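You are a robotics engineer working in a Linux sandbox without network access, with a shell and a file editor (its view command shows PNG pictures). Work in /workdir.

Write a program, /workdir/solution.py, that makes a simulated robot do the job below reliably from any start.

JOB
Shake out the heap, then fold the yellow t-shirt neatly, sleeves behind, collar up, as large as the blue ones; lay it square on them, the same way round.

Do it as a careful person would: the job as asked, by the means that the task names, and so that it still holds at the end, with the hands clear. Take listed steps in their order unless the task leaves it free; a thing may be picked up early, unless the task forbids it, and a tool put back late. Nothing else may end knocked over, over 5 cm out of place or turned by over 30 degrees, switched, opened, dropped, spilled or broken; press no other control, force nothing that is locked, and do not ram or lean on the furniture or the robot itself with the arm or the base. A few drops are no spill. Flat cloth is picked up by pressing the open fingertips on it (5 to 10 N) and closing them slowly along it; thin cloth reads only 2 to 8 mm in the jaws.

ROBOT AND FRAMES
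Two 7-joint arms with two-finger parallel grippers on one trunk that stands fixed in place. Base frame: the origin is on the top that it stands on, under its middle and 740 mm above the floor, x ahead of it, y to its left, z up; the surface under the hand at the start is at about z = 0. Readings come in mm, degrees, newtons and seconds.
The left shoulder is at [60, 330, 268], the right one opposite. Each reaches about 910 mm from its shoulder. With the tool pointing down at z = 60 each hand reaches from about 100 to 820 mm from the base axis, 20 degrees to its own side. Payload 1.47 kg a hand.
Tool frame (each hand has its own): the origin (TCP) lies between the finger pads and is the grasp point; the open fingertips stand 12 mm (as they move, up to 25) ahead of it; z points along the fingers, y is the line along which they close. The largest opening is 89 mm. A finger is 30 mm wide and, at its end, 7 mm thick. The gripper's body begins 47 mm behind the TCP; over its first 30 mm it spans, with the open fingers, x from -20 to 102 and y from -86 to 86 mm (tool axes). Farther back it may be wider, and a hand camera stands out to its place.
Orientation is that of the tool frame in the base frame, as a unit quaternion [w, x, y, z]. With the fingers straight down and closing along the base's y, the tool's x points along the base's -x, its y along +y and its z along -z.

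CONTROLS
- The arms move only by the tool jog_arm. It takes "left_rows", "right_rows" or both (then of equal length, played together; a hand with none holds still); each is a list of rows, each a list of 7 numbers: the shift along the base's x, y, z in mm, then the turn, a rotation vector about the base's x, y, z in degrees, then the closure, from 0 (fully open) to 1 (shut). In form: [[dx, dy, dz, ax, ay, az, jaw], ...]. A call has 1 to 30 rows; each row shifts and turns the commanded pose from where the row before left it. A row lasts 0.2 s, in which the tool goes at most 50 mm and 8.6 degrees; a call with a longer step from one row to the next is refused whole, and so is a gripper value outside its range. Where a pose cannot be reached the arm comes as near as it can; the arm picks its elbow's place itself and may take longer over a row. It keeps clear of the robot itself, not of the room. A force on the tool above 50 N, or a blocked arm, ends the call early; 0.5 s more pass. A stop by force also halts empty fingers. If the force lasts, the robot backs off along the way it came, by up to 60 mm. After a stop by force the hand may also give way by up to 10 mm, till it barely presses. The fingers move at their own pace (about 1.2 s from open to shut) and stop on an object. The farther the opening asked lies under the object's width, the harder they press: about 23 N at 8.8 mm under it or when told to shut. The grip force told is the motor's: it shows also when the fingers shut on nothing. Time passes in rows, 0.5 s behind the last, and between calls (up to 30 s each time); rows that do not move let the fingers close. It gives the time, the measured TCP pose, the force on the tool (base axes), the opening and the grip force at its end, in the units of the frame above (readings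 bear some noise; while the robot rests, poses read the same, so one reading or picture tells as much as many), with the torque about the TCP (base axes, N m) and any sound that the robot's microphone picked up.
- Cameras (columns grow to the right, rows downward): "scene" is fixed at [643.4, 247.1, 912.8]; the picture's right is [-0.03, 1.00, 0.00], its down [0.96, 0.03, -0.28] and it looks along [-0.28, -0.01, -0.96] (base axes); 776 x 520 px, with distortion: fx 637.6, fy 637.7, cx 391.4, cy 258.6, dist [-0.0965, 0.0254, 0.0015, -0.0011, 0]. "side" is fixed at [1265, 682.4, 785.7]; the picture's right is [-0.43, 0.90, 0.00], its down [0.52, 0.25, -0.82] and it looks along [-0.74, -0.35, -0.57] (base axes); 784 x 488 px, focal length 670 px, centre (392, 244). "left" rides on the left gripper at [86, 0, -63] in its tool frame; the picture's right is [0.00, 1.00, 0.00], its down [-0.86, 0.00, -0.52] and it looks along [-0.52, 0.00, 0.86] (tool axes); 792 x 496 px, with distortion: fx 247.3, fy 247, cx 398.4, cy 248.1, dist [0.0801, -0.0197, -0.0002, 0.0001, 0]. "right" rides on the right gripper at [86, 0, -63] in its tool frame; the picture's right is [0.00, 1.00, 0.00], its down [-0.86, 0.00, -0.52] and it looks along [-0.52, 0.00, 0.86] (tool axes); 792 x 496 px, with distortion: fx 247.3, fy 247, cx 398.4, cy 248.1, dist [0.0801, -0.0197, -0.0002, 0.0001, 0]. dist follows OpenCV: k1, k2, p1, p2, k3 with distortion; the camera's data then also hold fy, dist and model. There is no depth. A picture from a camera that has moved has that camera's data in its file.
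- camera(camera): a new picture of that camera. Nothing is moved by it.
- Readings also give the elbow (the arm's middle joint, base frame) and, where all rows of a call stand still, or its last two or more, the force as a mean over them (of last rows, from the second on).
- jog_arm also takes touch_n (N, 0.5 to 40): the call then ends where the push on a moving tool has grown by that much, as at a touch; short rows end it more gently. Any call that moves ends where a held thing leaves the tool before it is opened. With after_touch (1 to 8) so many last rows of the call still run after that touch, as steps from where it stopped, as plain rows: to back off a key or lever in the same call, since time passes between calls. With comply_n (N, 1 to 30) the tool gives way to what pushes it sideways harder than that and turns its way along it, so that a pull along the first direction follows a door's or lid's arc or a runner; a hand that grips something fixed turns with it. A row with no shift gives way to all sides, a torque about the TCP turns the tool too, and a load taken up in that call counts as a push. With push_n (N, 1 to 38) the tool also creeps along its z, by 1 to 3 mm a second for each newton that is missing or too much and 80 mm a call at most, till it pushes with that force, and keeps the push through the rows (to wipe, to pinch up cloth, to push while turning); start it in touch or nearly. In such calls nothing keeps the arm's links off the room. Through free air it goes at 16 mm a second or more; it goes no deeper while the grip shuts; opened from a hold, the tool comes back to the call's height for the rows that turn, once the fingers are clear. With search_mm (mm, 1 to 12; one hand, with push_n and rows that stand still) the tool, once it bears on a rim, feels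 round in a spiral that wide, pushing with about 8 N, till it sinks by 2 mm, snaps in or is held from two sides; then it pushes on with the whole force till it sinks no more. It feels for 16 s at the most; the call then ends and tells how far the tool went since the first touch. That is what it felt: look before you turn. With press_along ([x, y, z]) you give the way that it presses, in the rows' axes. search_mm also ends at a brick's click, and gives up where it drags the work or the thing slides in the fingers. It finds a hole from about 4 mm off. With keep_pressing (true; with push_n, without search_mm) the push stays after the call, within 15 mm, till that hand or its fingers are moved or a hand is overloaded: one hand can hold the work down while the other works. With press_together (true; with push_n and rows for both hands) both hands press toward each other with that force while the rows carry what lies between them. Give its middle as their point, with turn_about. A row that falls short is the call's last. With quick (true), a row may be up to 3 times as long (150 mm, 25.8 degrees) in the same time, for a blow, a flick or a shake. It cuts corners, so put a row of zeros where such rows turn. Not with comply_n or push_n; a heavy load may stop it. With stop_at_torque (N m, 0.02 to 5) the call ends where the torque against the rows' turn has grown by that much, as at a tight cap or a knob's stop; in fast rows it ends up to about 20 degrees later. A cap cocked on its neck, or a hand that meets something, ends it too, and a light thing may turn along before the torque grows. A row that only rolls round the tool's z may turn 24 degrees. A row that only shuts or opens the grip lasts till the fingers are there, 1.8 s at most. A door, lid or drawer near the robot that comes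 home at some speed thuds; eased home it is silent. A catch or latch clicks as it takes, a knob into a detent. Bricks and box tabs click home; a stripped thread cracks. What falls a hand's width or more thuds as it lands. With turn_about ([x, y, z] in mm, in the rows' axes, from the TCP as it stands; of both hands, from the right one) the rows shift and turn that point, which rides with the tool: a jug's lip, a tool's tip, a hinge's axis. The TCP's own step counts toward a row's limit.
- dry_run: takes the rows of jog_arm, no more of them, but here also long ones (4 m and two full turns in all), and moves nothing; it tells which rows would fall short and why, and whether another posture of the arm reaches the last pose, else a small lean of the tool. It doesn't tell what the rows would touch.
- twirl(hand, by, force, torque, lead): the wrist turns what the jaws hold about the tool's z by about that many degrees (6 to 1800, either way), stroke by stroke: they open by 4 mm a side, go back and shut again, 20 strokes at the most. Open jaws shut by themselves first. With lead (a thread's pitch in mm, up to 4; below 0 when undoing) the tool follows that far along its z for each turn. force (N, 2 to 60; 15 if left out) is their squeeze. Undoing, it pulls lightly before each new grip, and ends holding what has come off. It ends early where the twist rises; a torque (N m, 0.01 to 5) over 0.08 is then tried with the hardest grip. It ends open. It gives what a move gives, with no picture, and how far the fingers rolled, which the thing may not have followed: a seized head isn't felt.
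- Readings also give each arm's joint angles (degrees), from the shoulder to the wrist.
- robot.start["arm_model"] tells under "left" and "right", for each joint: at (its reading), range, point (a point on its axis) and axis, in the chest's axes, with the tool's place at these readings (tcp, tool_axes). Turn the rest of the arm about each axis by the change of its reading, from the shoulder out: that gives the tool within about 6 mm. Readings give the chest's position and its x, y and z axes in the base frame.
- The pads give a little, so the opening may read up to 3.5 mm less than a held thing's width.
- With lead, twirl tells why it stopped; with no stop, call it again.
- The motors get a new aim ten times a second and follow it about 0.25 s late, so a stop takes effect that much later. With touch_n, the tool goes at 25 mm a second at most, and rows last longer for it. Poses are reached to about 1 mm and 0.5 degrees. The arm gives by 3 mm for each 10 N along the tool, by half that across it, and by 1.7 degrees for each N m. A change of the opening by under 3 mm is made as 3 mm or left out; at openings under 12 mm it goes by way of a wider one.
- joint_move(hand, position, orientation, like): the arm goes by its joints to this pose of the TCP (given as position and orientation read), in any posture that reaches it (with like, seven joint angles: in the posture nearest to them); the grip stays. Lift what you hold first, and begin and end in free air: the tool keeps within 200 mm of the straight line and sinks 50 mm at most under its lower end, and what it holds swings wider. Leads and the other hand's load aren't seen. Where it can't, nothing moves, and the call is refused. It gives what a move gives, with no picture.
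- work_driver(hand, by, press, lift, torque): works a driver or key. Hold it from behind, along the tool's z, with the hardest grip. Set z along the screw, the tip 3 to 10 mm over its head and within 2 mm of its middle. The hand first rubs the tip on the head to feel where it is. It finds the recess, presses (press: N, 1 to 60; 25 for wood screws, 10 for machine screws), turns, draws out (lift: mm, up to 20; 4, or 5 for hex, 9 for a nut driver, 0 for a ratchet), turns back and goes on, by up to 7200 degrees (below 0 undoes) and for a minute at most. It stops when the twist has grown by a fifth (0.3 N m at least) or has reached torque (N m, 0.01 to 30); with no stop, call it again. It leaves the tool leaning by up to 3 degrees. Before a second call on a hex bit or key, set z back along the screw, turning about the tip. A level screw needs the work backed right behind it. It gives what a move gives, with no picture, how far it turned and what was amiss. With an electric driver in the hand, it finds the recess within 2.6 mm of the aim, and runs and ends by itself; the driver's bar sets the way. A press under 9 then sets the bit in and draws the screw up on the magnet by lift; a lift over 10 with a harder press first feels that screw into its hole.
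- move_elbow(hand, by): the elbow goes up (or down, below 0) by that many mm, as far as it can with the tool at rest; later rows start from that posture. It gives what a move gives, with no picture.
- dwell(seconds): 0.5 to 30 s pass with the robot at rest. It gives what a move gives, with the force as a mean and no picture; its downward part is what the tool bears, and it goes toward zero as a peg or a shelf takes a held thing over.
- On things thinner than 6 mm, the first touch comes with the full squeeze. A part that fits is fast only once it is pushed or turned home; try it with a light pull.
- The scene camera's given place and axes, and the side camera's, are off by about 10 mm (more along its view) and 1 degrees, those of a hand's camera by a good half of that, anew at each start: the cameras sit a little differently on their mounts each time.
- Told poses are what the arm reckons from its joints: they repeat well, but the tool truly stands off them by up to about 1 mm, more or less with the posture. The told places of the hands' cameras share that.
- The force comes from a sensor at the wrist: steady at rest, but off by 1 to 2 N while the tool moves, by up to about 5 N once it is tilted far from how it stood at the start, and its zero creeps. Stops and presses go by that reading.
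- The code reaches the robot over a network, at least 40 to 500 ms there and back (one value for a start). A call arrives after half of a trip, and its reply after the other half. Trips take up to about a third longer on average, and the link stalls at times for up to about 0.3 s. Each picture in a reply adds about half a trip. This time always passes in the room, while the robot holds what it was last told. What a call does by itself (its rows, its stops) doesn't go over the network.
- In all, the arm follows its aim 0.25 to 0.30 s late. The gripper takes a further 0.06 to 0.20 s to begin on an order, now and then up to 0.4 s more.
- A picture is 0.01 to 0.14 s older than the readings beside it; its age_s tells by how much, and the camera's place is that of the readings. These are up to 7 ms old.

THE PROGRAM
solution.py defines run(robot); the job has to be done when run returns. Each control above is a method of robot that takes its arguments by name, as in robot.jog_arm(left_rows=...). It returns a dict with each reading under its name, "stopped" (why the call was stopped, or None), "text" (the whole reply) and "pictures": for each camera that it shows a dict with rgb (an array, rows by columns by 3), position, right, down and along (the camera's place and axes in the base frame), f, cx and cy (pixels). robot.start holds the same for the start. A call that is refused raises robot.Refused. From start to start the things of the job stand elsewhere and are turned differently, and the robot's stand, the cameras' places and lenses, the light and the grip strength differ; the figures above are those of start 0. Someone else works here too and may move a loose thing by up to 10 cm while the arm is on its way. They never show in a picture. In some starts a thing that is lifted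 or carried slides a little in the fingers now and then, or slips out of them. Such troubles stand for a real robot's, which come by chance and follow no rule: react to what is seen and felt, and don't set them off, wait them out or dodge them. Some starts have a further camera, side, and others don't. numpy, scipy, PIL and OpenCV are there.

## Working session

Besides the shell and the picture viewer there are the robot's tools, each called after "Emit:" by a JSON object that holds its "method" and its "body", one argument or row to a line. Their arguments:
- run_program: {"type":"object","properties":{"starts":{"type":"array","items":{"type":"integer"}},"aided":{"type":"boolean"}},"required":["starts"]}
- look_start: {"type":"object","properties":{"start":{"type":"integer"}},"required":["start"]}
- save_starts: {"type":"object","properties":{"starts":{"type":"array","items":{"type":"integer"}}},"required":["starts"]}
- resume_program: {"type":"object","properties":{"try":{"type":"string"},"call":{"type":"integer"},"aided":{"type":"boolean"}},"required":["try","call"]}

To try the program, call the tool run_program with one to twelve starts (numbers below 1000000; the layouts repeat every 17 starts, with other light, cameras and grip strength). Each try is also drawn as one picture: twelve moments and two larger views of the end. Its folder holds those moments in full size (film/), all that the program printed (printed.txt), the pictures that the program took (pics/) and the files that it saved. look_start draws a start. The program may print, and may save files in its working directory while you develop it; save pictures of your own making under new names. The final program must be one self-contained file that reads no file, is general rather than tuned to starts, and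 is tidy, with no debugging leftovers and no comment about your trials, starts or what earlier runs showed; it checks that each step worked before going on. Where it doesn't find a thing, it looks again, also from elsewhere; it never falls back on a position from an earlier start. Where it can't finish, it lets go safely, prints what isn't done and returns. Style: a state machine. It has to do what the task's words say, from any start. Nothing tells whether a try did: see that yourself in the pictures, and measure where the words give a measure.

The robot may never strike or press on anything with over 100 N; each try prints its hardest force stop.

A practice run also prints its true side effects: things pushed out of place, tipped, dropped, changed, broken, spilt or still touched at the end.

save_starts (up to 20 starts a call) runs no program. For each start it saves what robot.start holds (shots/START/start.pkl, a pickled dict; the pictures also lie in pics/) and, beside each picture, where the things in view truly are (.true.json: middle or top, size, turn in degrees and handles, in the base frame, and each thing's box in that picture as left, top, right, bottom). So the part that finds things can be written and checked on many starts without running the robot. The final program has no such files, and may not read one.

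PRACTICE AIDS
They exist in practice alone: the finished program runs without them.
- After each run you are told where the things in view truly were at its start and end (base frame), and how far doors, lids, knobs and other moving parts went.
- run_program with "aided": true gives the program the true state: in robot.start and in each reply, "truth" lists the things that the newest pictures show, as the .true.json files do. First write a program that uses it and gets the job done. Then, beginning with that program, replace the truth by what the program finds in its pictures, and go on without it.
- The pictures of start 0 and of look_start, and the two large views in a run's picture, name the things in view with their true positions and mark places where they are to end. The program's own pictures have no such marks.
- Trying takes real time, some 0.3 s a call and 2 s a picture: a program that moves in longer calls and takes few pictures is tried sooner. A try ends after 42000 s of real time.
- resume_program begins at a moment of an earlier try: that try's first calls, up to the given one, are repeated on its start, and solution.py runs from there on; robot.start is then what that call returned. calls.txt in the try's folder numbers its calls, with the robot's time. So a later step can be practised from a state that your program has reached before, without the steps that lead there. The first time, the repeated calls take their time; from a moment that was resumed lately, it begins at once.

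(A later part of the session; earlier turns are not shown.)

```bash
cd /workdir && cat src/a_geom.py src/c_body.py
```

```text
import base64
import collections
import contextlib
import functools
import itertools
from enum import Enum

import cv2
import numpy as np
from scipy import ndimage as ndi
from scipy.optimize import least_squares
from scipy.spatial.transform import Rotation

HANDS = ("left", "right")
UP = np.array([0.0, 0.0, 1.0])
CORNERS = np.array([(-1, -1), (1, -1), (1, 1), (-1, 1)])


class Trouble(Exception):
    """A step did not work; the state machine looks again and goes on from what it sees."""


class Slip(Trouble):
    """The cloth has left a hand."""


class NoWay(Trouble):
    """The arms cannot do a step where the shirt lies."""


class Unfinished(Exception):
    """The job cannot be finished."""


# ---------------------------------------------------------------- geometry

def other(hand):
    return "left" if hand == "right" else "right"


def norm(v):
    return np.linalg.norm(v, axis=-1)


def unit(v):
    v = np.asarray(v, float)
    return v / np.maximum(norm(v), 1e-9)[..., None]


def heading(degrees):
    """The level unit vector at this angle from the base's x."""
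    a = np.radians(degrees)
    return np.stack([np.cos(a), np.sin(a), 0 * a], -1)


def bearing(v):
    return np.degrees(np.arctan2(v[..., 1], v[..., 0]))


def wrap(degrees):
    return (degrees + 180) % 360 - 180


def at_height(p, z):
    return np.array([p[0], p[1], z], float)


def spin(rotvec):
    """Rotation matrices of rotation vectors (radians)."""
    rotvec = np.asarray(rotvec, float)
    return Rotation.from_rotvec(rotvec.reshape(-1, 3)).as_matrix().reshape(rotvec.shape + (3,))


def turn_between(a, b):
    """The rotation vectors that take frames a to frames b."""
    m = b @ np.swapaxes(a, -1, -2)
    return Rotation.from_matrix(m.reshape(-1, 3, 3)).as_rotvec().reshape(m.shape[:-1])


def tool_down(yaw, lean=0.0, toward=0.0):
    """Fingers down with the tool's x at this yaw, then leant so that they point toward a bearing."""
    x = heading(yaw)
    frame = np.stack([x, np.cross(-UP, x), 0 * x - UP], -1)
    return spin(np.radians(lean)[..., None] * np.cross(-UP, heading(toward))) @ frame


def segment_distance(p, a, b):
    a, b = np.asarray(a, float), np.asarray(b, float)
    t = np.clip((p - a) @ (b - a) / max((b - a) @ (b - a), 1e-9), 0, 1)
    return norm(p - a - t[..., None] * (b - a))


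class Frame:
    """Level axes of a shirt: up points to its collar, side to the right of that. May stand for many at once."""

    def __init__(self, origin, angle):
        self.origin, self.angle = np.asarray(origin, float) * [1, 1, 0], angle
        self.up, self.side = heading(angle), heading(angle - 90)

    def __getitem__(self, index):
        return Frame(self.origin[index], self.angle[index])

    def at(self, local):
        """The places of points given as (side, up)."""
        local = np.asarray(local, float)
        origin = self.origin if local.ndim == 1 else self.origin[..., None, :]
        return origin + local @ np.stack([self.side, self.up], -2)

    def local(self, points):
        offset = points - self.origin
        return np.stack([(offset * self.side).sum(-1), (offset * self.up).sum(-1)], -1)


class Box(Frame):
    """A folded shirt or a pile of them, with its origin in the middle; the size is width and length."""

    def __init__(self, origin, angle, size, height=0.0):
        super().__init__(origin, angle)
        self.size, self.height = np.array(size, float), height

    def __getitem__(self, index):
        return Box(self.origin[index], self.angle[index], self.size, self.height)

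    def facing(self, angle):
        """The same rectangle, with that one of its four edges up which is nearest to the angle."""
        quarters = round(wrap(angle - self.angle) / 90)
        return Box(self.origin, self.angle + 90 * quarters, np.roll(self.size, quarters), self.height)

    def toward(self, goal, share):
        """Where it is after a share of the arc to the goal, turning evenly about one point."""
        turn, chord = wrap(goal.angle - self.angle), goal.origin - self.origin
        length = norm(chord) * share * np.sinc(share * turn / 360) / np.sinc(turn / 360)
        shift = length[..., None] * heading(bearing(chord) + (share - 1) * turn / 2)
        return Box(self.origin + shift, self.angle + share * turn, self.size)

    def outside(self, points):
        beyond = np.abs(self.local(points)) - self.size / 2
        return norm(np.maximum(beyond, 0)) + np.minimum(beyond.max(-1), 0)

    def corners(self, margin=0.0):
        return self.at(CORNERS * (self.size / 2 + margin))


class View:
    """A picture with its camera's data."""

    def __init__(self, picture):
        self.rgb = picture["rgb"]
        self.position = np.array(picture["position"], float)
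        self.axes = np.array([picture["right"], picture["down"], picture["along"]], float)
        self.lens = np.array([[picture["f"], 0, picture["cx"]],
                              [0, picture.get("fy", picture["f"]), picture["cy"]], [0, 0, 1.0]])
        self.dist = np.array(picture.get("dist", np.zeros(5)), float)

    def pixels(self, local):
        """Pixels of points given in the camera's axes; far outside the picture where not in view."""
        z = np.maximum(local[..., 2], 1e-3)
        x, y = local[..., 0] / z, local[..., 1] / z
        r2 = np.minimum(x * x + y * y, 100)
        (fx, _, cx), (_, fy, cy) = self.lens[:2]
        k1, k2, p1, p2, k3 = self.dist
        gain = 1 + r2 * (k1 + r2 * (k2 + r2 * k3))
        u = fx * (x * gain + 2 * p1 * x * y + p2 * (r2 + 2 * x * x)) + cx
        v = fy * (y * gain + p1 * (r2 + 2 * y * y) + 2 * p2 * x * y) + cy
        ahead = (local[..., 2] > 1) & (r2 < 1.1 * (cx * cx + cy * cy) / fx ** 2 + 0.1)
        return np.where(ahead[..., None], np.stack([u, v], -1), -999).astype(np.float32)

    def project(self, points):
        return self.pixels((points - self.position) @ self.axes.T)

    def holds(self, pixels):
        return ((pixels > 2) & (pixels < np.array(self.rgb.shape[1::-1]) - 3)).all(-1)


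# ---------------------------------------------------------------- the controls

WIDEST = 89.0
CAMERA_PLACE = np.array([86.0, 0.0, -63.0 - TIP])
CAMERA_AXES = np.array([[0, 1, 0], [-0.857, 0, -0.515], [-0.515, 0, 0.857]])
# The outline of an open finger as its hand's camera sees it, from the middle of its pad.
FINGER_OUTLINE = np.array([(-14.8, 0.4, -18), (-14.8, 0.4, 12), (14.8, 0.4, 12), (14.8, 8.3, 12), (14.8, 8.5, -4)])


def camera_shift(view, opening):
    """How far a hand's camera sits off its told place, in its own axes, by where the dark fingers show."""
    corners = FINGER_OUTLINE + [0, opening / 2, -TIP]
    points = np.concatenate([np.linspace(a, b, 8)[1:-1] for a, b in zip(corners, corners[1:])])
    along = np.repeat(np.diff(corners, axis=0), 6, 0)
    local = (np.r_[points, points * [1, -1, 1]] - CAMERA_PLACE) @ CAMERA_AXES.T
    outward = unit(np.cross(np.r_[along, -along * [1, -1, 1]] @ CAMERA_AXES.T, local))
    shade, shift = np.log(view.rgb.mean(2, dtype=np.float32) + 10), np.zeros(3)
    for step, reach in ((2.5, 2.5), (0.8, 1.0), (0.25, 0.6)):
        shifts = shift + step * np.array(list(itertools.product(range(-7, 8), repeat=3)))
        smooth = cv2.GaussianBlur(shade, (0, 0), reach)
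        beside, on = (cv2.remap(smooth, view.pixels(local - shifts[:, None] + d * outward), None, cv2.INTER_LINEAR)
                      for d in (reach, -reach))
        contrast = np.tanh(beside - on).mean(1)
        shift = shifts[contrast.argmax()]
    return shift * (contrast.max() > 0.3)


def each(value, hand):
    return value[hand] if isinstance(value, dict) else value


class Body:
    """The robot's controls with its newest readings."""

    def __init__(self, robot):
        self.robot, self.now = robot, robot.start
        chest = np.array(robot.start["chest position"], float)
        self.arms = {hand: Arm(robot.start["arm_model"][hand], chest, hand == "left") for hand in HANDS}
        self.opening = {hand: WIDEST for hand in HANDS}
        self.camera_shifts = {hand: camera_shift(View(robot.start["pictures"][hand]), robot.start[hand + "_width"])
                              for hand in HANDS}

    def call(self, control, **arguments):
        self.now = getattr(self.robot, control)(**arguments)
        return self.now

    def look(self, camera):
        view = View(self.robot.camera(camera=camera)["pictures"][camera])
        view.position += self.camera_shifts.get(camera, np.zeros(3)) @ view.axes
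        return view

    def pose(self, hand):
        w, x, y, z = self.now[hand + "_orientation"]
        frame = Rotation.from_quat([x, y, z, w]).as_matrix()
        return self.now[hand + "_position"] + TIP * frame[:, 2], frame

    def posture(self, hand):
        return np.radians(self.now[hand + "_joint angles"])

    def spheres(self, hand):
        return self.arms[hand].spheres(self.posture(hand)[None])[0]

    def width(self, hand):
        return self.now[hand + "_width"]

    def swing(self, hand, goal, splits=3):
        """Go straight by the joints to a posture, in pieces that keep the tool near a straight line."""
        start = self.posture(hand)
        if np.abs(goal - start).max() < 0.02:
            return
        steps = np.linspace(0, 1, 13)[:, None]
        path, frames = self.arms[hand].pose(start + steps * (goal - start))
        direct = (segment_distance(path, path[0], path[-1]).max() < 150
                  and path[:, 2].min() > min(path[0, 2], path[-1, 2]) - 35)
        if (direct or not splits) and self.arms[hand].plain(goal[None])[0]:
            x, y, z, w = Rotation.from_matrix(frames[-1]).as_quat()
            with contextlib.suppress(self.robot.Refused):
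                reply = self.call("joint_move", hand=hand, position=(path[-1] - TIP * frames[-1, :, 2]).tolist(),
                                  orientation=[float(w), float(x), float(y), float(z)],
                                  like=np.degrees(goal).tolist())
                if reply["stopped"]:
                    raise Trouble(f"the {hand} arm was stopped: {reply['stopped']}")
                return
        if not splits:
            Rows(self, [hand]).to({hand: (path[-1], frames[-1])}).play()
            return
        self.swing(hand, (start + goal) / 2, splits - 1)
        if np.abs(self.posture(hand) - (start + goal) / 2).max() < 0.2:
            self.swing(hand, goal, splits - 1)


class Rows:
    """Rows for one hand or both, built from poses and then played."""

    def __init__(self, body, hands):
        self.body = body
        self.poses = {hand: body.pose(hand) for hand in hands}
        self.opening = {hand: body.opening[hand] for hand in hands}
        self.rows = {hand: [] for hand in hands}

    def to(self, poses, speed=240.0, opening=None, least=1):
        """Go to the poses at a speed in mm/s, the jaws going evenly to an opening, or each to its own."""
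        shifts = {hand: place - self.poses[hand][0] - TIP * (frame - self.poses[hand][1])[:, 2]
                  for hand, (place, frame) in poses.items()}
        turns = {hand: np.degrees(turn_between(self.poses[hand][1], poses[hand][1])) for hand in poses}
        count = max(least, *(int(np.ceil(max(norm(shifts[hand]) * 5 / speed, norm(turns[hand]) / max(8.2, speed / 30))))
                             for hand in poses))
        for hand in poses:
            goal = self.opening[hand] if opening is None else each(opening, hand)
            for gap in np.linspace(self.opening[hand], goal, count + 1)[1:]:
                self.rows[hand].append(np.r_[shifts[hand] / count, turns[hand] / count, 1 - gap / WIDEST])
            self.poses[hand], self.opening[hand] = poses[hand], goal
        return self

    def by(self, shift, speed=240.0, opening=None, least=1):
        """Shift all hands alike, or each by its own shift."""
        return self.to({hand: (place + each(shift, hand), frame) for hand, (place, frame) in self.poses.items()},
                       speed, opening, least)

    def along(self, course, stages, speeds):
        for stage, speed in zip(stages, np.broadcast_to(speeds, len(stages))):
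            self.to(course.poses(stage), speed)
        return self

    def rest(self, count):
        return self.by(np.zeros(3), least=count)

    def play(self, **options):
        rows = {hand: np.array(rows) for hand, rows in self.rows.items()}
        for first in range(0, len(next(iter(rows.values()))), 30):
            part = {hand: rows[hand][first:first + 30] for hand in rows}
            if any(norm(r[:, :3]).max() > 49.9 or norm(r[:, 3:6]).max() > 8.5 for r in part.values()):
                options["quick"] = True
            reply = self.body.call("jog_arm", **{hand + "_rows": part[hand].tolist() for hand in part}, **options)
            for hand in part:
                reached = part[hand][-1, 6] == part[hand][0, 6] or not reply["stopped"]
                self.body.opening[hand] = (1 - part[hand][-1, 6]) * WIDEST if reached else self.body.width(hand)
            if "left the tool" in (reply["stopped"] or ""):
                raise Slip("the cloth has slipped out of a hand")
            if reply["stopped"] and "touch_n" not in options:
                raise Trouble(f"the move was stopped: {reply['stopped']}")
            if reply["stopped"]:
                return
        for hand, (place, _) in self.poses.items():
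            if "push_n" not in options and norm(self.body.pose(hand)[0] - place) > 45:
                raise Trouble(f"the {hand} hand did not get where it was sent")
```

```bash
cd /workdir && cat src/g_eyes.py src/h_holds.py
```

```text
# ---------------------------------------------------------------- finding the things

PILE_HEIGHT = 41.0
ROUNDING = np.array([5.0, 11.0])    # its rounded edges make the pile look so much smaller than it is
COLLAR_CONTRAST = 0.06


def ring(centre, radius):
    """Points on a disc."""
    return at_height(centre, 0) + heading(137.5 * np.arange(60)) * radius * np.sqrt(np.linspace(0, 1, 60))[:, None]


class Eyes:
    """Finds the shirt and the pile, and looks again from elsewhere where they do not show in full."""

    def __init__(self, handler):
        self.handler, self.room = handler, handler.room
        self.first_sight = None     # the pile and its outline as they were found, and the postures that they were seen from

    def search(self, colour, least, name):
        """Look over the table, part by part, till a patch of this colour shows. Gives points on it."""
        room = self.room
        middle = (room.end - TABLE_LENGTH / 2) * room.axes[0] + (room.wall - TABLE_DEPTH / 2) * room.axes[1]
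        views, looks = [self.handler.view(camera) for camera in ("scene", *HANDS)], 0
        for _ in range(10):
            chart = Chart(middle, 840, views, room, 20, step=4)
            outline = chart.outline(colour, least)
            if outline:
                return outline.points
            cells, unseen = chart.cells[::12, ::12], chart.source[::12, ::12] < 0
            on_table = room.on_table(cells) > 20
            near = norm(cells[on_table][:, None] - cells[on_table]) < 280
            part = near[(near @ ((unseen[on_table] + 0.1) * 0.1 ** looks)).argmax()]
            looks = looks + part
            views = self.handler.survey(cells[on_table][part])[:2] + views[:7]
        raise Unfinished(f"{name} cannot be found")

    def hidden_rim(self, chart, outline):
        beyond = outline.rim - 12 * outline.inward
        return beyond[chart.hidden(beyond) & (self.handler.free(beyond, 500, 500) > 0)]

    def shirt(self, points, height, views=None):
        """The shirt's outline and the views that show it. It is looked for at the points first, or in these views."""
        earlier = []
        for attempt in range(5):
            views = views or self.handler.survey(points)
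            chart = Chart(points.mean(0), 540, views[:2] + earlier + views[2:], self.room, height)
            outline = chart.outline(yellowness, 6000)
            if outline is None:
                points, views = self.search(yellowness, 5000, "the yellow shirt"), None
                continue
            hidden, astray = self.hidden_rim(chart, outline), norm(outline.centre - at_height(points.mean(0), 0)) > 140
            if attempt >= 2 or not (astray or len(hidden) > 4):
                return outline, views[:2] + earlier
            points = np.r_[outline.points[::len(outline.points) // 60], hidden[::len(hidden) // 25 + 1]]
            earlier, views = views[:2] + earlier, None
        raise Trouble("the yellow shirt does not show from near")

    def pile_chart(self, views, centre):
        return Chart(centre, 330, views, self.room, PILE_HEIGHT - 4, draped=False)

    def find_pile(self):
        """Measure the pile. The dark band of its neckline tells which way round it lies."""
        centre, sights = self.search(blueness, 12000, "the pile of blue shirts").mean(0), []
        for _ in range(6):
            views = self.handler.survey(ring(centre, 190))
            chart = self.pile_chart(views, centre)
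            outline = chart.outline(blueness, 12000)
            if outline is None:
                centre = self.search(blueness, 12000, "the pile of blue shirts").mean(0)
                continue
            box = outline.box(views[0].position, PILE_HEIGHT)
            facings = [box.facing(box.angle + turn) for turn in (0, 90, 180, 270)]
            contrasts = np.array([find_collar(views, pile, (0, pile.size[1] / 2), PILE_HEIGHT)[0] for pile in facings])
            doubt = (max(0.04 - np.diff(np.sort(contrasts))[-1], 0) * 100
                     + (chart.at(chart.source, outline.rim - 12 * outline.inward) != 0).mean() * 10
                     + max(0.92 - outline.area / box.size.prod(), 0) * 20 + norm(outline.centre - centre) / 150)
            sights.append((doubt, facings[contrasts.argmax()], outline, self.handler.stance))
            centre = outline.centre
            if doubt < 0.2 + 0.3 * len(sights):
                break
        if not sights:
            raise Trouble("the pile does not show from near")
        self.first_sight = min(sights, key=lambda sight: sight[0])[1:]
        self.room.pile = self.first_sight[0]

    def follow_pile(self):
        """Look at the pile again from where it was first seen; it has moved as its bare edges have. Gives the views."""
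        (first, outline, stance), pile = self.first_sight, self.room.pile
        views = self.handler.views_from(stance)
        chart = self.pile_chart(views[:1], pile.origin)
        blue = ndi.binary_opening(chart.merged(blueness) > 0) & chart.near_table
        covered = (chart.merged(yellowness) > 0) | (chart.source < 0)
        both = ndi.binary_fill_holes(ndi.binary_closing(blue | covered, iterations=3))
        bare = chart.cells[blue & ~ndi.binary_erosion(both) & ~ndi.binary_dilation(covered, iterations=3)][::4]
        if len(bare) > 10:
            fit = fit_pattern(outline, pile.local(bare), [first])
            self.room.pile = Box(pile.at(fit.local(first.origin)), pile.angle + first.angle - fit.angle, pile.size, pile.height)
        return views

    def aim(self, hand, grip, outline, height):
        """How far the cloth lies off its outline round a grip, as the hand sees it from just above.
        Where the outline does not fit, as on a high heap, the cloth must at least end near the fingers."""
        chart = Chart(grip.middle, 85, [self.handler.view(hand)], self.room, height, step=1.5)
        yellow = np.sign(chart.merged(yellowness, 0))
        near = (chart.source >= 0) & (np.abs(outline.inside(chart.cells)) < 32)
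        cells, signs = chart.cells[near][::2], yellow[near][::2]
        weights = np.exp(-(norm((cells - grip.middle)[:, :2]) / 60) ** 2)
        line = np.arange(-18, 19, 1.5)
        shifts = np.stack(np.meshgrid(line, line, [0.0]), -1).reshape(-1, 3)
        wrong = np.clip(0.5 - signs * outline.inside(cells - shifts[:, None]) / 4, 0, 1) @ weights / (weights.sum() + 1)
        best = (wrong + norm(shifts) / 1500).argmin()
        if wrong[best] < 0.16:
            return shifts[best]
        across = chart.at(yellow, grip.held + np.outer(np.arange(0, 90, 6), grip.outward))
        if across[0] < 0 or across.min() > 0:
            raise Trouble("the shirt does not lie as it was seen")
        return 0 * UP

    def face(self, frame):
        """Look at the open shirt's neck: 1 where its back is up, -1 where the front neckline shows."""
        views = self.handler.survey(ring(frame.at((0, LENGTH - 40)), 90))
        return -1 if find_collar(views[:2], frame, (0, LENGTH), 5)[0] > COLLAR_CONTRAST else 1


# ---------------------------------------------------------------- judging how the shirt lies

class Spread:
    """How well the shirt is spread out, by its outline. Its face is 1 with the back up, -1 with the front up
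    and 0 where that cannot be told."""

    def __init__(self, outline, slack):
        self.area, self.frame, self.open, self.flat, self.face = outline.area, None, False, False, 0
        if outline.area < 120000:
            return
        points = pattern()
        guesses = [Frame(outline.centre - 0.52 * LENGTH * heading(angle), angle) for angle in range(0, 360, 30)]
        self.frame = frame = fit_pattern(outline, points, guesses)
        depths, (out, up) = outline.inside(frame.at(points)), np.abs(points).T
        trunk = (out < 120) | ((up > 55) & (up < 245))
        self.open = np.percentile(np.abs(depths[trunk]), 85) < 25
        seen = frame.local(outline.rim)
        self.flaws = [np.abs(depths[trunk]).max() / 20,
                      max(-seen[:, 1].min(), seen[:, 1].max() - LENGTH) / 18,
                      (SLEEVE_TIP[0] - min(seen[:, 0].max(), -seen[:, 0].min())) / 55,
                      -depths[up < 60].min() / 45,
                      (170000 - outline.area) / 18000]
        self.flat = max(self.flaws) < slack


def packet_flaws(outline, views, packet, size, height):
    """What keeps the folded shirt from being neat; each is over 1 where it will not do."""
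    contrast, shift = find_collar(views, packet, (0, packet.size[1] / 2), height, 30)
    return {"size": np.abs(packet.size - size).max() / 19,
            "sticking out": packet.outside(outline.rim).max() / 14,
            "corners": -outline.inside(packet.corners()).min() / 40,
            "collar": max(COLLAR_CONTRAST / 2 / max(contrast, 1e-3), abs(shift[0]) / 27)}


# ---------------------------------------------------------------- choosing how to take up the crumpled shirt

ANYWHERE = 0.1          # the worth of a hold at any part that is no corner
HEAP_DEPTH = 17.0       # how far inside the edge of crumpled cloth the middle of the jaws is set


def landmarks(outline):
    """For each point of the rim, how likely a hem corner, a sleeve tip and a shoulder lies just inside it.
    A small network that was taught on simulated crumpled shirts passes what each point sees along the rim."""
    weights = iter(np.sinh(np.frombuffer(base64.b85decode("".join(WEIGHTS.split())), np.int8) / 24) / 20)

    def take(rows, columns=40):
        return np.fromiter(weights, float, rows * columns).reshape(rows, columns)

    def layer(values, columns=40):
        return values @ take(values.shape[1], columns) + take(1, columns)

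    state = np.maximum(layer(outline.features()), 0)
    for stride in (1, 3, 9, 20, 2, 6):
        taps = [np.roll(state, -stride * step, 0) for step in range(-2, 3)] + [state.mean(0)]
        state = state + np.maximum(layer(sum(tap * gain for tap, gain in zip(taps, take(6)))), 0)
    return dict(zip("HSA", 1 / (1 + np.exp(-layer(state, 3).T))))


class Choice:
    """Grips to take the shirt up by, the hold that they are hoped to give, and how sure that is.
    The span between the hands is that of the hold, unless the cloth between the grips lies straight.
    With the face of the shirt known, the first grip is at its side 1."""

    def __init__(self, hold, grips, sureness, worth, straight=False, face=0):
        self.hold, self.grips, self.sureness, self.worth, self.straight, self.face = hold, grips, sureness, worth, straight, face
        self.span = norm(grips[0].held - grips[1].held) if straight else hold.span

    def keeping_side(self, grips):
        """At which side the left hand must end for the back to come up; 0 if that is not known."""
        return self.face if grips.get("left") is self.grips[0] else -self.face


class Shaker:
    """Plans the handlings that bring the shirt from a heap to lying flat with its back up."""

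    def __init__(self, handler):
        self.handler, self.room = handler, handler.room
        self.used = []          # the holds so far, and the area that the shirt covered before each
        self.missed = []        # where the jaws have found no cloth since then
        self.hem = None         # the frame and the face of the shirt, if it was last laid down by its hem for sure

    def freshness(self, hold, spread):
        """A hold counts for less each time that it has lately failed to spread the shirt."""
        areas = [area for _, area in self.used[1:]] + [spread.area]
        alike = (HOLDS["HH"], SWAP) if hold is SWAP else (hold,)
        vain = sum(last in alike and after < 1.1 * before for (last, before), after in list(zip(self.used, areas))[-4:])
        return 1 if spread.flat else (0.75 if spread.open or self.hem else 0.55) ** vain

    def usable(self, middles):
        usable = self.handler.footing(middles) > 22
        for place in self.missed:
            usable &= norm((middles - place)[..., :2]) > 20
        return usable & (np.minimum(*(reach.cost(middles) for reach in self.handler.reach.values())) < 25)

    def choices(self, outline, spread):
        hem = (spread.frame, spread.face) if spread.open else self.hem
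        found = self.hem_choices(outline, *hem) if hem else []
        hem_found, middles, peaks = bool(found), outline.rim + HEAP_DEPTH * outline.inward, []
        usable = self.usable(middles) & (outline.inside(middles + HEAP_DEPTH * outline.inward) > 3)
        for part, chances in landmarks(outline).items():
            chances = (chances + norm(outline.rim - outline.centre) / 1e4) * usable * self.handler.rng.uniform(0.9, 1, len(chances))
            for _ in range(3):
                best = chances.argmax()
                if chances[best]:
                    edge = outline.rim[best] + (self.room.ground(middles[best]) + 6) * UP
                    peaks.append((part, min(chances[best], 0.99), Grip(edge, -outline.inward[best], HEAP_DEPTH, 30)))
                chances = chances * (norm(middles - middles[best]) > 70)
        found += [Choice(ONE_HAND, [grip], chance, ANYWHERE + (ONE_HAND.worth - ANYWHERE) * chance) for _, chance, grip in peaks]
        for (part, a, first), (partner, b, second) in itertools.combinations(peaks, 2):
            hold = HOLDS["".join(sorted(part + partner))]
            if 170 < norm(first.middle - second.middle) < hold.span + 60 and not (hem_found and hold is HOLDS["HH"]):
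                found.append(Choice(hold, [first, second], a * b, hold.worth * a * b + 1.8 * ANYWHERE * (a + b - 2 * a * b)))
        return found

    def hem_choices(self, outline, frame, face):
        """The choices of the hem corners, if they show where the frame has them."""
        ways = {side: heading(frame.angle + 180 + DIAGONAL * side) for side in (1, -1)}
        tips = [outline.tip(frame.at((side * HEM[0], 0)), way) for side, way in ways.items()]
        grips = [Grip(tip + (self.room.ground(tip) + 3) * UP, way, 12) for tip, way in zip(tips, ways.values())]
        corners = frame.local(np.array(tips))
        if np.abs(np.abs(corners) - HEM).max() > 75 or not self.usable(np.array([grip.middle for grip in grips])).all():
            return []
        straight = norm(tips[0] - tips[1]) > 2 * HEM[0] - 18
        return [Choice(hold, grips, 1, 1.2 * hold.worth, straight, face) for hold in (HOLDS["HH"], SWAP)[:1 + abs(face)]]

    def note(self, choice, laying, grips, area):
        """Keep in mind how the shirt, which covered so much, has been taken up and is laid down."""
        self.used.append((choice.hold, area))
        self.hem = (laying.spot, choice.keeping_side(grips) * laying.side) if choice.sureness == 1 else None

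    def plan(self, outline, spread, spots):
        """The choice, laying and course that promise to get the shirt flat soonest."""
        handler, plans = self.handler, []
        ways = [(0.4 * cost - 3 * HANDLING * choice.worth * self.freshness(choice.hold, spread), choice, grips)
                for choice in self.choices(outline, spread) for cost, grips in handler.hands_for(choice.grips)]
        ways.sort(key=lambda way: way[0])
        for first in range(0, min(len(ways), 24), 6):
            for cost, choice, grips in ways[first:first + 6]:
                liking = spots.liking(choice.hold, choice.sureness, choice.keeping_side(grips))
                plans += [(cost + 0.4 * lay + rank, choice, grips, laying)
                          for rank, (lay, laying) in enumerate(spots.layings(grips, choice.hold, liking))]
            plans.sort(key=lambda plan: plan[0])
            best = None
            for cost, choice, grips, laying in plans[:12]:
                if best and cost > best[0]:
                    break
                course = handler.plan(grips, functools.partial(laying.keys, handler.bases, grips, choice.span))
                if course and (not best or cost + max(course.strain - 3, 0) < best[0]):
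                    best = cost + max(course.strain - 3, 0), choice, laying, course
            if best:
                return best[1:]
            del plans[:12]
        raise NoWay("the arms cannot take the shirt up")
```

```bash
cd /workdir && cat src/d_sight.py
```

```text
# ---------------------------------------------------------------- seeing

FINGER_SPHERES = np.array([(0, side * y, z - TIP, r) for side in (-1, 1)
                           for y, z, r in ((49, 3, 15), (50, -14, 17), (54, -32, 21), (72, -48, 24))]
                          + [(0, 0, -110, 44)], float)
POLE_SPHERES = np.array([(*(np.array(a) + t * np.subtract(b, a)), radius + 8) for a, b, radius in POLE
                         for t in np.linspace(0, 1, int(norm(np.subtract(b, a)) / radius) + 2)])


def tints(rgb, blur=0.8):
    """Warmth (yellow against blue), redness (red against green) and brightness of each pixel."""
    smooth = cv2.GaussianBlur(rgb.astype(np.float32), (0, 0), blur) + 3
    red, green, blue = np.moveaxis(np.log(smooth), -1, 0)
    return (red + green) / 2 - blue, red - green, smooth.mean(2)


def yellowness(rgb):
    """Above 0 on the yellow shirt."""
    warmth, redness, brightness = tints(rgb)
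    least = 0.54 - 0.14 * np.clip((35 - brightness) / 20, 0, 1)
    return np.minimum(warmth - least, np.minimum(redness + 0.05, 0.3 + 0.2 * warmth - redness) * 3)


def blueness(rgb):
    """Above 0 on the blue shirts."""
    warmth, redness, _ = tints(rgb, 1.2)
    return np.minimum(-0.09 - warmth, -0.1 - redness)


def grey_warmth(warmth, redness, brightness):
    """The warmth of grey things in a picture: the colder of its two peaks, grey and wood."""
    usable = (brightness > 45) & (brightness < 235) & (redness > -0.2)
    counts, edges = np.histogram(warmth[usable], bins=120, range=(-0.4, 0.8))
    counts, levels = np.sqrt(ndi.gaussian_filter1d(counts.astype(float), 2.5)), (edges[1:] + edges[:-1]) / 2
    wood = ndi.maximum_filter1d(np.r_[counts[27:], np.zeros(27)], 11)
    score = (counts + 0.05 * counts.max()) * (wood + 0.25 * counts.max()) * np.exp(-((levels - 0.04) / 0.3) ** 2)
    return levels[score.argmax()]


def find_room(views, bases):
    """Fit the table's outline to the wood in the views; the walls are where no veined floor shows beyond it."""
    step = 6
    line = np.arange(-1410, 1411, step)
    cells = np.stack([*np.meshgrid(line, line, indexing="ij"), np.zeros((len(line),) * 2)], -1)
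    wood, plain, veins = np.zeros((3,) + cells.shape[:2], np.float32)
    for view in views:
        warmth, redness, brightness = tints(view.rgb, 1.2)
        warmth = warmth - grey_warmth(warmth, redness, brightness)
        telling = (brightness > 35) & (warmth > -0.2) & (warmth < 0.8) & (redness > -0.25)
        votes = np.where(telling, np.where(warmth > 0.135, 1, -1), 0).astype(np.float32)
        shade = np.log(view.rgb.mean(2, dtype=np.float32) + 5)
        grain = np.abs(cv2.GaussianBlur(shade, (0, 0), 1.5) - cv2.GaussianBlur(shade, (0, 0), 4))
        grain = cv2.medianBlur(np.clip(grain * 3000, 0, 255).astype(np.uint8), 31).astype(np.float32)
        pixels = view.project(cells)
        votes = cv2.remap(votes, pixels, None, cv2.INTER_NEAREST) * (norm(cells - view.position) < 3 * view.position[2])
        wood += votes > 0
        plain += votes < 0
        veins += (votes < 0) * cv2.remap(grain, pixels, None, cv2.INTER_NEAREST)
    score = np.where(wood > 0, 1, np.where(plain > 0, -0.6, 0)).astype(np.float32)
    fits = []
    for angle in np.arange(180.0):
        turned = cv2.warpAffine(score, cv2.getRotationMatrix2D((len(line) // 2,) * 2, -angle, 1), score.shape)
        inside = cv2.boxFilter(turned, -1, (int(TABLE_DEPTH / step), int(TABLE_LENGTH / step)),
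                               normalize=False, borderType=cv2.BORDER_CONSTANT)
        for base in bases:
            inside[np.abs(line - base @ heading(angle)) > TABLE_LENGTH / 2 - 30] = -1e8
            inside[:, np.abs(line - base @ heading(angle + 90)) > TABLE_DEPTH / 2 - 30] = -1e8
        i, j = np.unravel_index(inside.argmax(), inside.shape)
        fits.append((inside[i, j], angle, line[i], line[j]))
    _, angle, middle_u, middle_v = max(fits)
    u, v = cells @ heading(angle) - middle_u, cells @ heading(angle + 90) - middle_v
    known = (plain > 0) & (wood == 0)

    def floor_share(beyond, beside):
        strip = known & (beyond > 30) & (beyond < 300) & beside
        return (veins[strip] > 25 * plain[strip]).sum() / (50 + strip.sum())

    side = np.sign(sum(s * (floor_share(s * u - TABLE_LENGTH / 2, np.abs(v) < 300)
                            - floor_share(s * v - TABLE_DEPTH / 2, np.abs(u) < TABLE_LENGTH / 2)) for s in (1, -1))) or 1
    return Room(angle - 180 * (side < 0), side * middle_u + TABLE_LENGTH / 2, side * middle_v + TABLE_DEPTH / 2)


def unhidden(eye, points, spheres):
    """Whether each point can be seen from the eye past the spheres (x, y, z, radius). Eyes may be many."""
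    rays = points - eye[..., None, :]
    length = norm(rays)[..., None]
    centres = spheres[..., :3] - eye[..., None, :]
    along = rays @ np.swapaxes(centres, -1, -2) / length
    nearest = np.clip(along, 0, length)
    squares = (centres ** 2).sum(-1)[..., None, :] - 2 * along * nearest + nearest ** 2
    return (squares > spheres[..., None, :, 3] ** 2).all(-1)


def with_radii(centres, radii):
    return np.concatenate([centres, np.broadcast_to(radii[:, None], centres.shape[:-1] + (1,))], -1)


def own_blinds(centres, position, frame):
    """The spheres of an arm that can stand before its own hand camera."""
    fingers = position[..., None, :] + FINGER_SPHERES[:, :3] @ np.swapaxes(frame, -1, -2)
    return np.concatenate([with_radii(centres[..., :WRIST, :], RADII[:WRIST] + 10),
                           with_radii(fingers, FINGER_SPHERES[:, 3])], -2)


class Grid:
    """Level cells; columns run along the base's x, rows along its y."""

    def __init__(self, origin, step):
        self.origin, self.step = origin, step

    def index(self, points):
        return (np.asarray(points)[..., :2] - self.origin[:2]) / self.step

    def place(self, indices):
        indices = np.asarray(indices, float)
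        return np.concatenate([self.origin[:2] + indices * self.step, 0 * indices[..., :1]], -1)

    def at(self, values, points):
        column, row = np.moveaxis(self.index(points), -1, 0)
        found = ndi.map_coordinates(values, [np.ravel(row), np.ravel(column)], order=1, mode="nearest")
        return found.reshape(row.shape)


class Chart(Grid):
    """A square as seen from above, put together from views, the most trusted first.
    What it shows is taken to lie at a height over the table or, if draped, over the table and the pile."""

    def __init__(self, centre, half, views, room, height, draped=True, step=2.0):
        super().__init__(at_height(centre, height) - [half, half, 0], step)
        line = np.arange(int(2 * half / step) // 5 * 5) * step
        self.cells = self.origin + np.stack([*np.meshgrid(line, line), np.zeros((len(line),) * 2)], -1)
        self.cells[..., 2] += draped * room.ground(self.cells)
        self.near_table = room.on_table(self.cells) > -70
        self.source = np.full(self.cells.shape[:2], -1)
        self.layers = []
        coarse = self.cells[2::5, 2::5]
        for index, view in enumerate(views):
            pixels = view.project(self.cells)
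            clear = unhidden(view.position, coarse.reshape(-1, 3), view.blinds).reshape(coarse.shape[:2])
            if view.position[2] > SHELF_HEIGHT:
                for level in (SHELF_HEIGHT, min(SHELF_HEIGHT + 200, view.position[2])):
                    crossing = coarse + (view.position - coarse) * level / view.position[2]
                    clear &= crossing @ room.axes[1] < room.wall - SHELF_DEPTH - 15
            seen = np.kron(clear, np.ones((5, 5), bool))
            seen &= view.holds(pixels)
            self.source[seen & (self.source < 0)] = index
            self.layers.append((view, pixels))

    def merged(self, measure, unknown=-1):
        """A measure of the pictures, laid out on the chart."""
        layers = [cv2.remap(measure(view.rgb), pixels, None, cv2.INTER_LINEAR) for view, pixels in self.layers]
        merged = np.full_like(layers[0], unknown)
        for index, values in enumerate(layers):
            merged[self.source == index] = values[self.source == index]
        return merged

    def outline(self, colour, least=4000.0):
        """The outline of the largest patch of a colour, or None."""
        mask = largest_patch((self.merged(colour) > 0) & self.near_table)
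        return Outline(self, mask) if mask.sum() * self.step ** 2 > least else None

    def hidden(self, points):
        """Whether no view shows these points."""
        return self.at(np.pad(self.source[1:-1, 1:-1] < 0, 1, constant_values=True).astype(float), points) > 0


def largest_patch(mask):
    labels, count = ndi.label(ndi.binary_opening(mask, iterations=1))
    if not count:
        return np.zeros_like(mask)
    return ndi.binary_fill_holes(labels == np.bincount(labels.ravel())[1:].argmax() + 1)


class Outline:
    """The outline of a patch on a grid: its rim in steps of about 8 mm, with the way inward at each."""

    def __init__(self, grid, mask):
        self.grid, self.mask = grid, mask
        self.area = mask.sum() * grid.step ** 2
        inner, outer = (cv2.distanceTransform(m.astype(np.uint8), cv2.DIST_L2, 5) for m in (mask, ~mask))
        self.depth = (inner - outer - mask + 0.5) * grid.step
        stride = int(8 / grid.step)
        self.points = grid.place(np.argwhere(mask[::stride, ::stride])[:, ::-1] * stride)
        self.centre = self.points.mean(0)
        contour = max(cv2.findContours(mask.astype(np.uint8), cv2.RETR_EXTERNAL, cv2.CHAIN_APPROX_NONE)[0], key=len)
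        line = ndi.gaussian_filter1d(grid.place(contour[::-1, 0]), 3.5 / grid.step, axis=0, mode="wrap")
        line = np.r_[line, line[:1]]
        along = np.r_[0, np.cumsum(norm(np.diff(line, axis=0)))]
        steps = np.linspace(0, along[-1], max(int(along[-1] / 8), 8), endpoint=False)
        self.rim = np.stack([np.interp(steps, along, column) for column in line.T], 1)
        self.inward = np.cross(UP, unit(ndi.gaussian_filter1d(self.rim, 2.2, axis=0, order=1, mode="wrap")))

    def inside(self, points):
        """How far inside the outline the points lie."""
        return self.grid.at(self.depth, points)

    def extent(self, start, direction):
        """How far the patch reaches from a point in a direction."""
        steps = np.arange(0, 400.0)
        return np.max(steps[self.inside(start + steps[:, None] * direction) > 0], initial=0)

    def tip(self, near, outward):
        """The corner that points outward, near a point."""
        apart = norm(self.rim - at_height(near, 0))
        rim = self.rim[apart < max(60, apart.min() + 30)]
        out = rim @ outward
        middle = np.average(rim, 0, np.maximum(out - out.max() + 14, 0))
        return middle + outward * (out.max() - middle @ outward)

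    def box(self, eye=None, height=0.0):
        """The rectangle along the patch's four edges. An eye beyond an edge also sees the flank under it."""
        angle = cv2.minAreaRect(self.rim[:, :2].astype(np.float32))[2]
        for _ in range(3):
            frame, edges, slopes = Frame(self.centre, angle), [], []
            for outward in heading(angle + np.array([-90.0, 0, 90, 180])):
                out, along = (self.rim - frame.origin) @ outward, (self.rim - frame.origin) @ np.cross(UP, outward)
                on_edge = (out > 0) & (np.abs(along - (along.max() + along.min()) / 2) < 0.36 * np.ptp(along))
                edges.append(np.percentile(out[on_edge], 60))
                slopes.append(np.polyfit(along[on_edge], out[on_edge], 1)[0])
                if eye is not None:
                    edges[-1] -= max((eye - frame.origin) @ outward - edges[-1], 0) * height / eye[2]
            angle -= np.degrees(np.median(slopes))
        right, top, left, bottom = edges
        return Box(frame.at([(right - left) / 2, (top - bottom) / 2]), frame.angle, [right + left, top + bottom], height)

    def features(self):
        """The shape as seen from each point of the rim, in that point's own axes."""
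        count = len(self.rim)
        axes = np.stack([self.inward, np.cross(self.inward, UP)], 1)
        steps = np.array([2, 4, 7, 12, 20, 34])
        steps = np.r_[steps, -steps]
        neighbours = self.rim[(np.arange(count)[:, None] + steps) % count] - self.rim[:, None]
        neighbours = neighbours @ np.swapaxes(axes, 1, 2) / (4.0 * np.abs(steps)[:, None])
        radii = np.repeat([45.0, 95, 170, 270, 390], 9)
        fan = heading(np.outer([34, 30, 26, 20, 15], np.arange(-4, 5)).ravel())[:, :2] * radii[:, None]
        around = np.tanh(self.inside(self.rim[:, None] + fan @ axes) / (0.3 * radii))
        middle = (axes @ (self.centre - self.rim)[..., None])[..., 0] / 120
        whole = np.tile([self.area / 4e4 - 2.7, count / 50 - 3.5], (count, 1))
        return np.c_[neighbours.reshape(count, -1), around, middle, whole].astype(np.float32)


def drawn(corners):
    """The outline of a polygon."""
    grid = Grid(corners.min(0) - 40, 2.0)
    mask = np.zeros(grid.index(corners.max(0) + 40).astype(int)[::-1], np.uint8)
    return Outline(grid, cv2.fillPoly(mask, [grid.index(corners).round().astype(np.int32)], 1) > 0)


# The right half of the flat shirt's outline, from the middle of the hem.
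HEM, ARMPIT, CUFF, SLEEVE_TIP = (170, 0), (170, 265), (206, 260), (262, 340)
SHOULDER_TIP, NECK_SIDE, NAPE = (149, 427), (54, 473), (0, 462)
LENGTH = NECK_SIDE[1]


def pattern(folds=None):
    """Points round the flat shirt. Folds tell for each side (1, -1) that is folded in how far out the fold lies."""
    pieces = []
    for side in (1, -1):
        corners = [HEM, ARMPIT, CUFF, SLEEVE_TIP, SHOULDER_TIP]
        if folds and side in folds:
            corners = [(folds[side], 0), (folds[side], np.interp(folds[side], *zip(NECK_SIDE, SHOULDER_TIP)))]
        corners = np.array([(0, 0), *corners, NECK_SIDE, NAPE])[::side] * [side, 1]
        pieces += [np.linspace(a, b, int(norm(b - a) / 15) + 1, endpoint=False) for a, b in zip(corners, corners[1:])]
    return np.concatenate(pieces)


def fit_pattern(outline, points, guesses):
    """The frame near one of the guesses in which the points lie best on the outline."""
    def depths(pose):
        return np.r_[outline.inside(Frame([pose[0], pose[1], 0], pose[2] / 3).at(points)), 0.3 * (pose - first)]

    fits = []
    for guess in guesses:
        pose = first = np.r_[guess.origin[:2], 3 * guess.angle]
        for scale in (40, 7):
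            fit = least_squares(depths, pose, loss="cauchy", f_scale=scale, max_nfev=25,
                                jac=lambda p: np.stack([depths(p + d) - depths(p - d) for d in np.eye(3)], 1) / 2)
            pose = fit.x
        fits.append((fit.cost, pose))
    pose = min(fits, key=lambda fit: fit[0])[1]
    return Frame([pose[0], pose[1], 0], pose[2] / 3)


def find_collar(views, frame, neck, height, play=24):
    """Look for the dark band of the front neckline under a point of the frame. Gives its contrast and its shift."""
    arc = np.radians(np.arange(-60, 61, 6.0))
    normal = np.stack([np.sin(arc), -np.cos(arc)], 1)
    shifts = np.stack(np.meshgrid(*[np.arange(-play, play + 1, 2.0)] * 2), -1).reshape(-1, 2)
    best = (0.0, np.zeros(2))
    for view in views:
        probes = frame.at(neck + 70 * normal[::4]) + height * UP
        pixels = view.project(probes)
        if not (unhidden(view.position, probes, view.blinds).all() and view.holds(pixels).all()):
            continue
        shade = np.log(cv2.GaussianBlur(view.rgb.mean(2, dtype=np.float32), (0, 0), 1.1) + 5)
        for radius in (50, 58, 66):
            rings = [np.add(neck, [0, radius - 64]) + shifts[:, None] + (radius + d) * normal for d in (-11, 0, 11)]
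            inner, band, outer = (cv2.remap(shade, view.project(frame.at(ring) + height * UP), None, cv2.INTER_LINEAR)
                                  for ring in rings)
            contrast = np.clip(np.minimum(inner, outer) - band, -0.1, 0.12).mean(1)
            best = max(best, (contrast.max(), shifts[contrast.argmax()]), key=lambda found: found[0])
    return best
```

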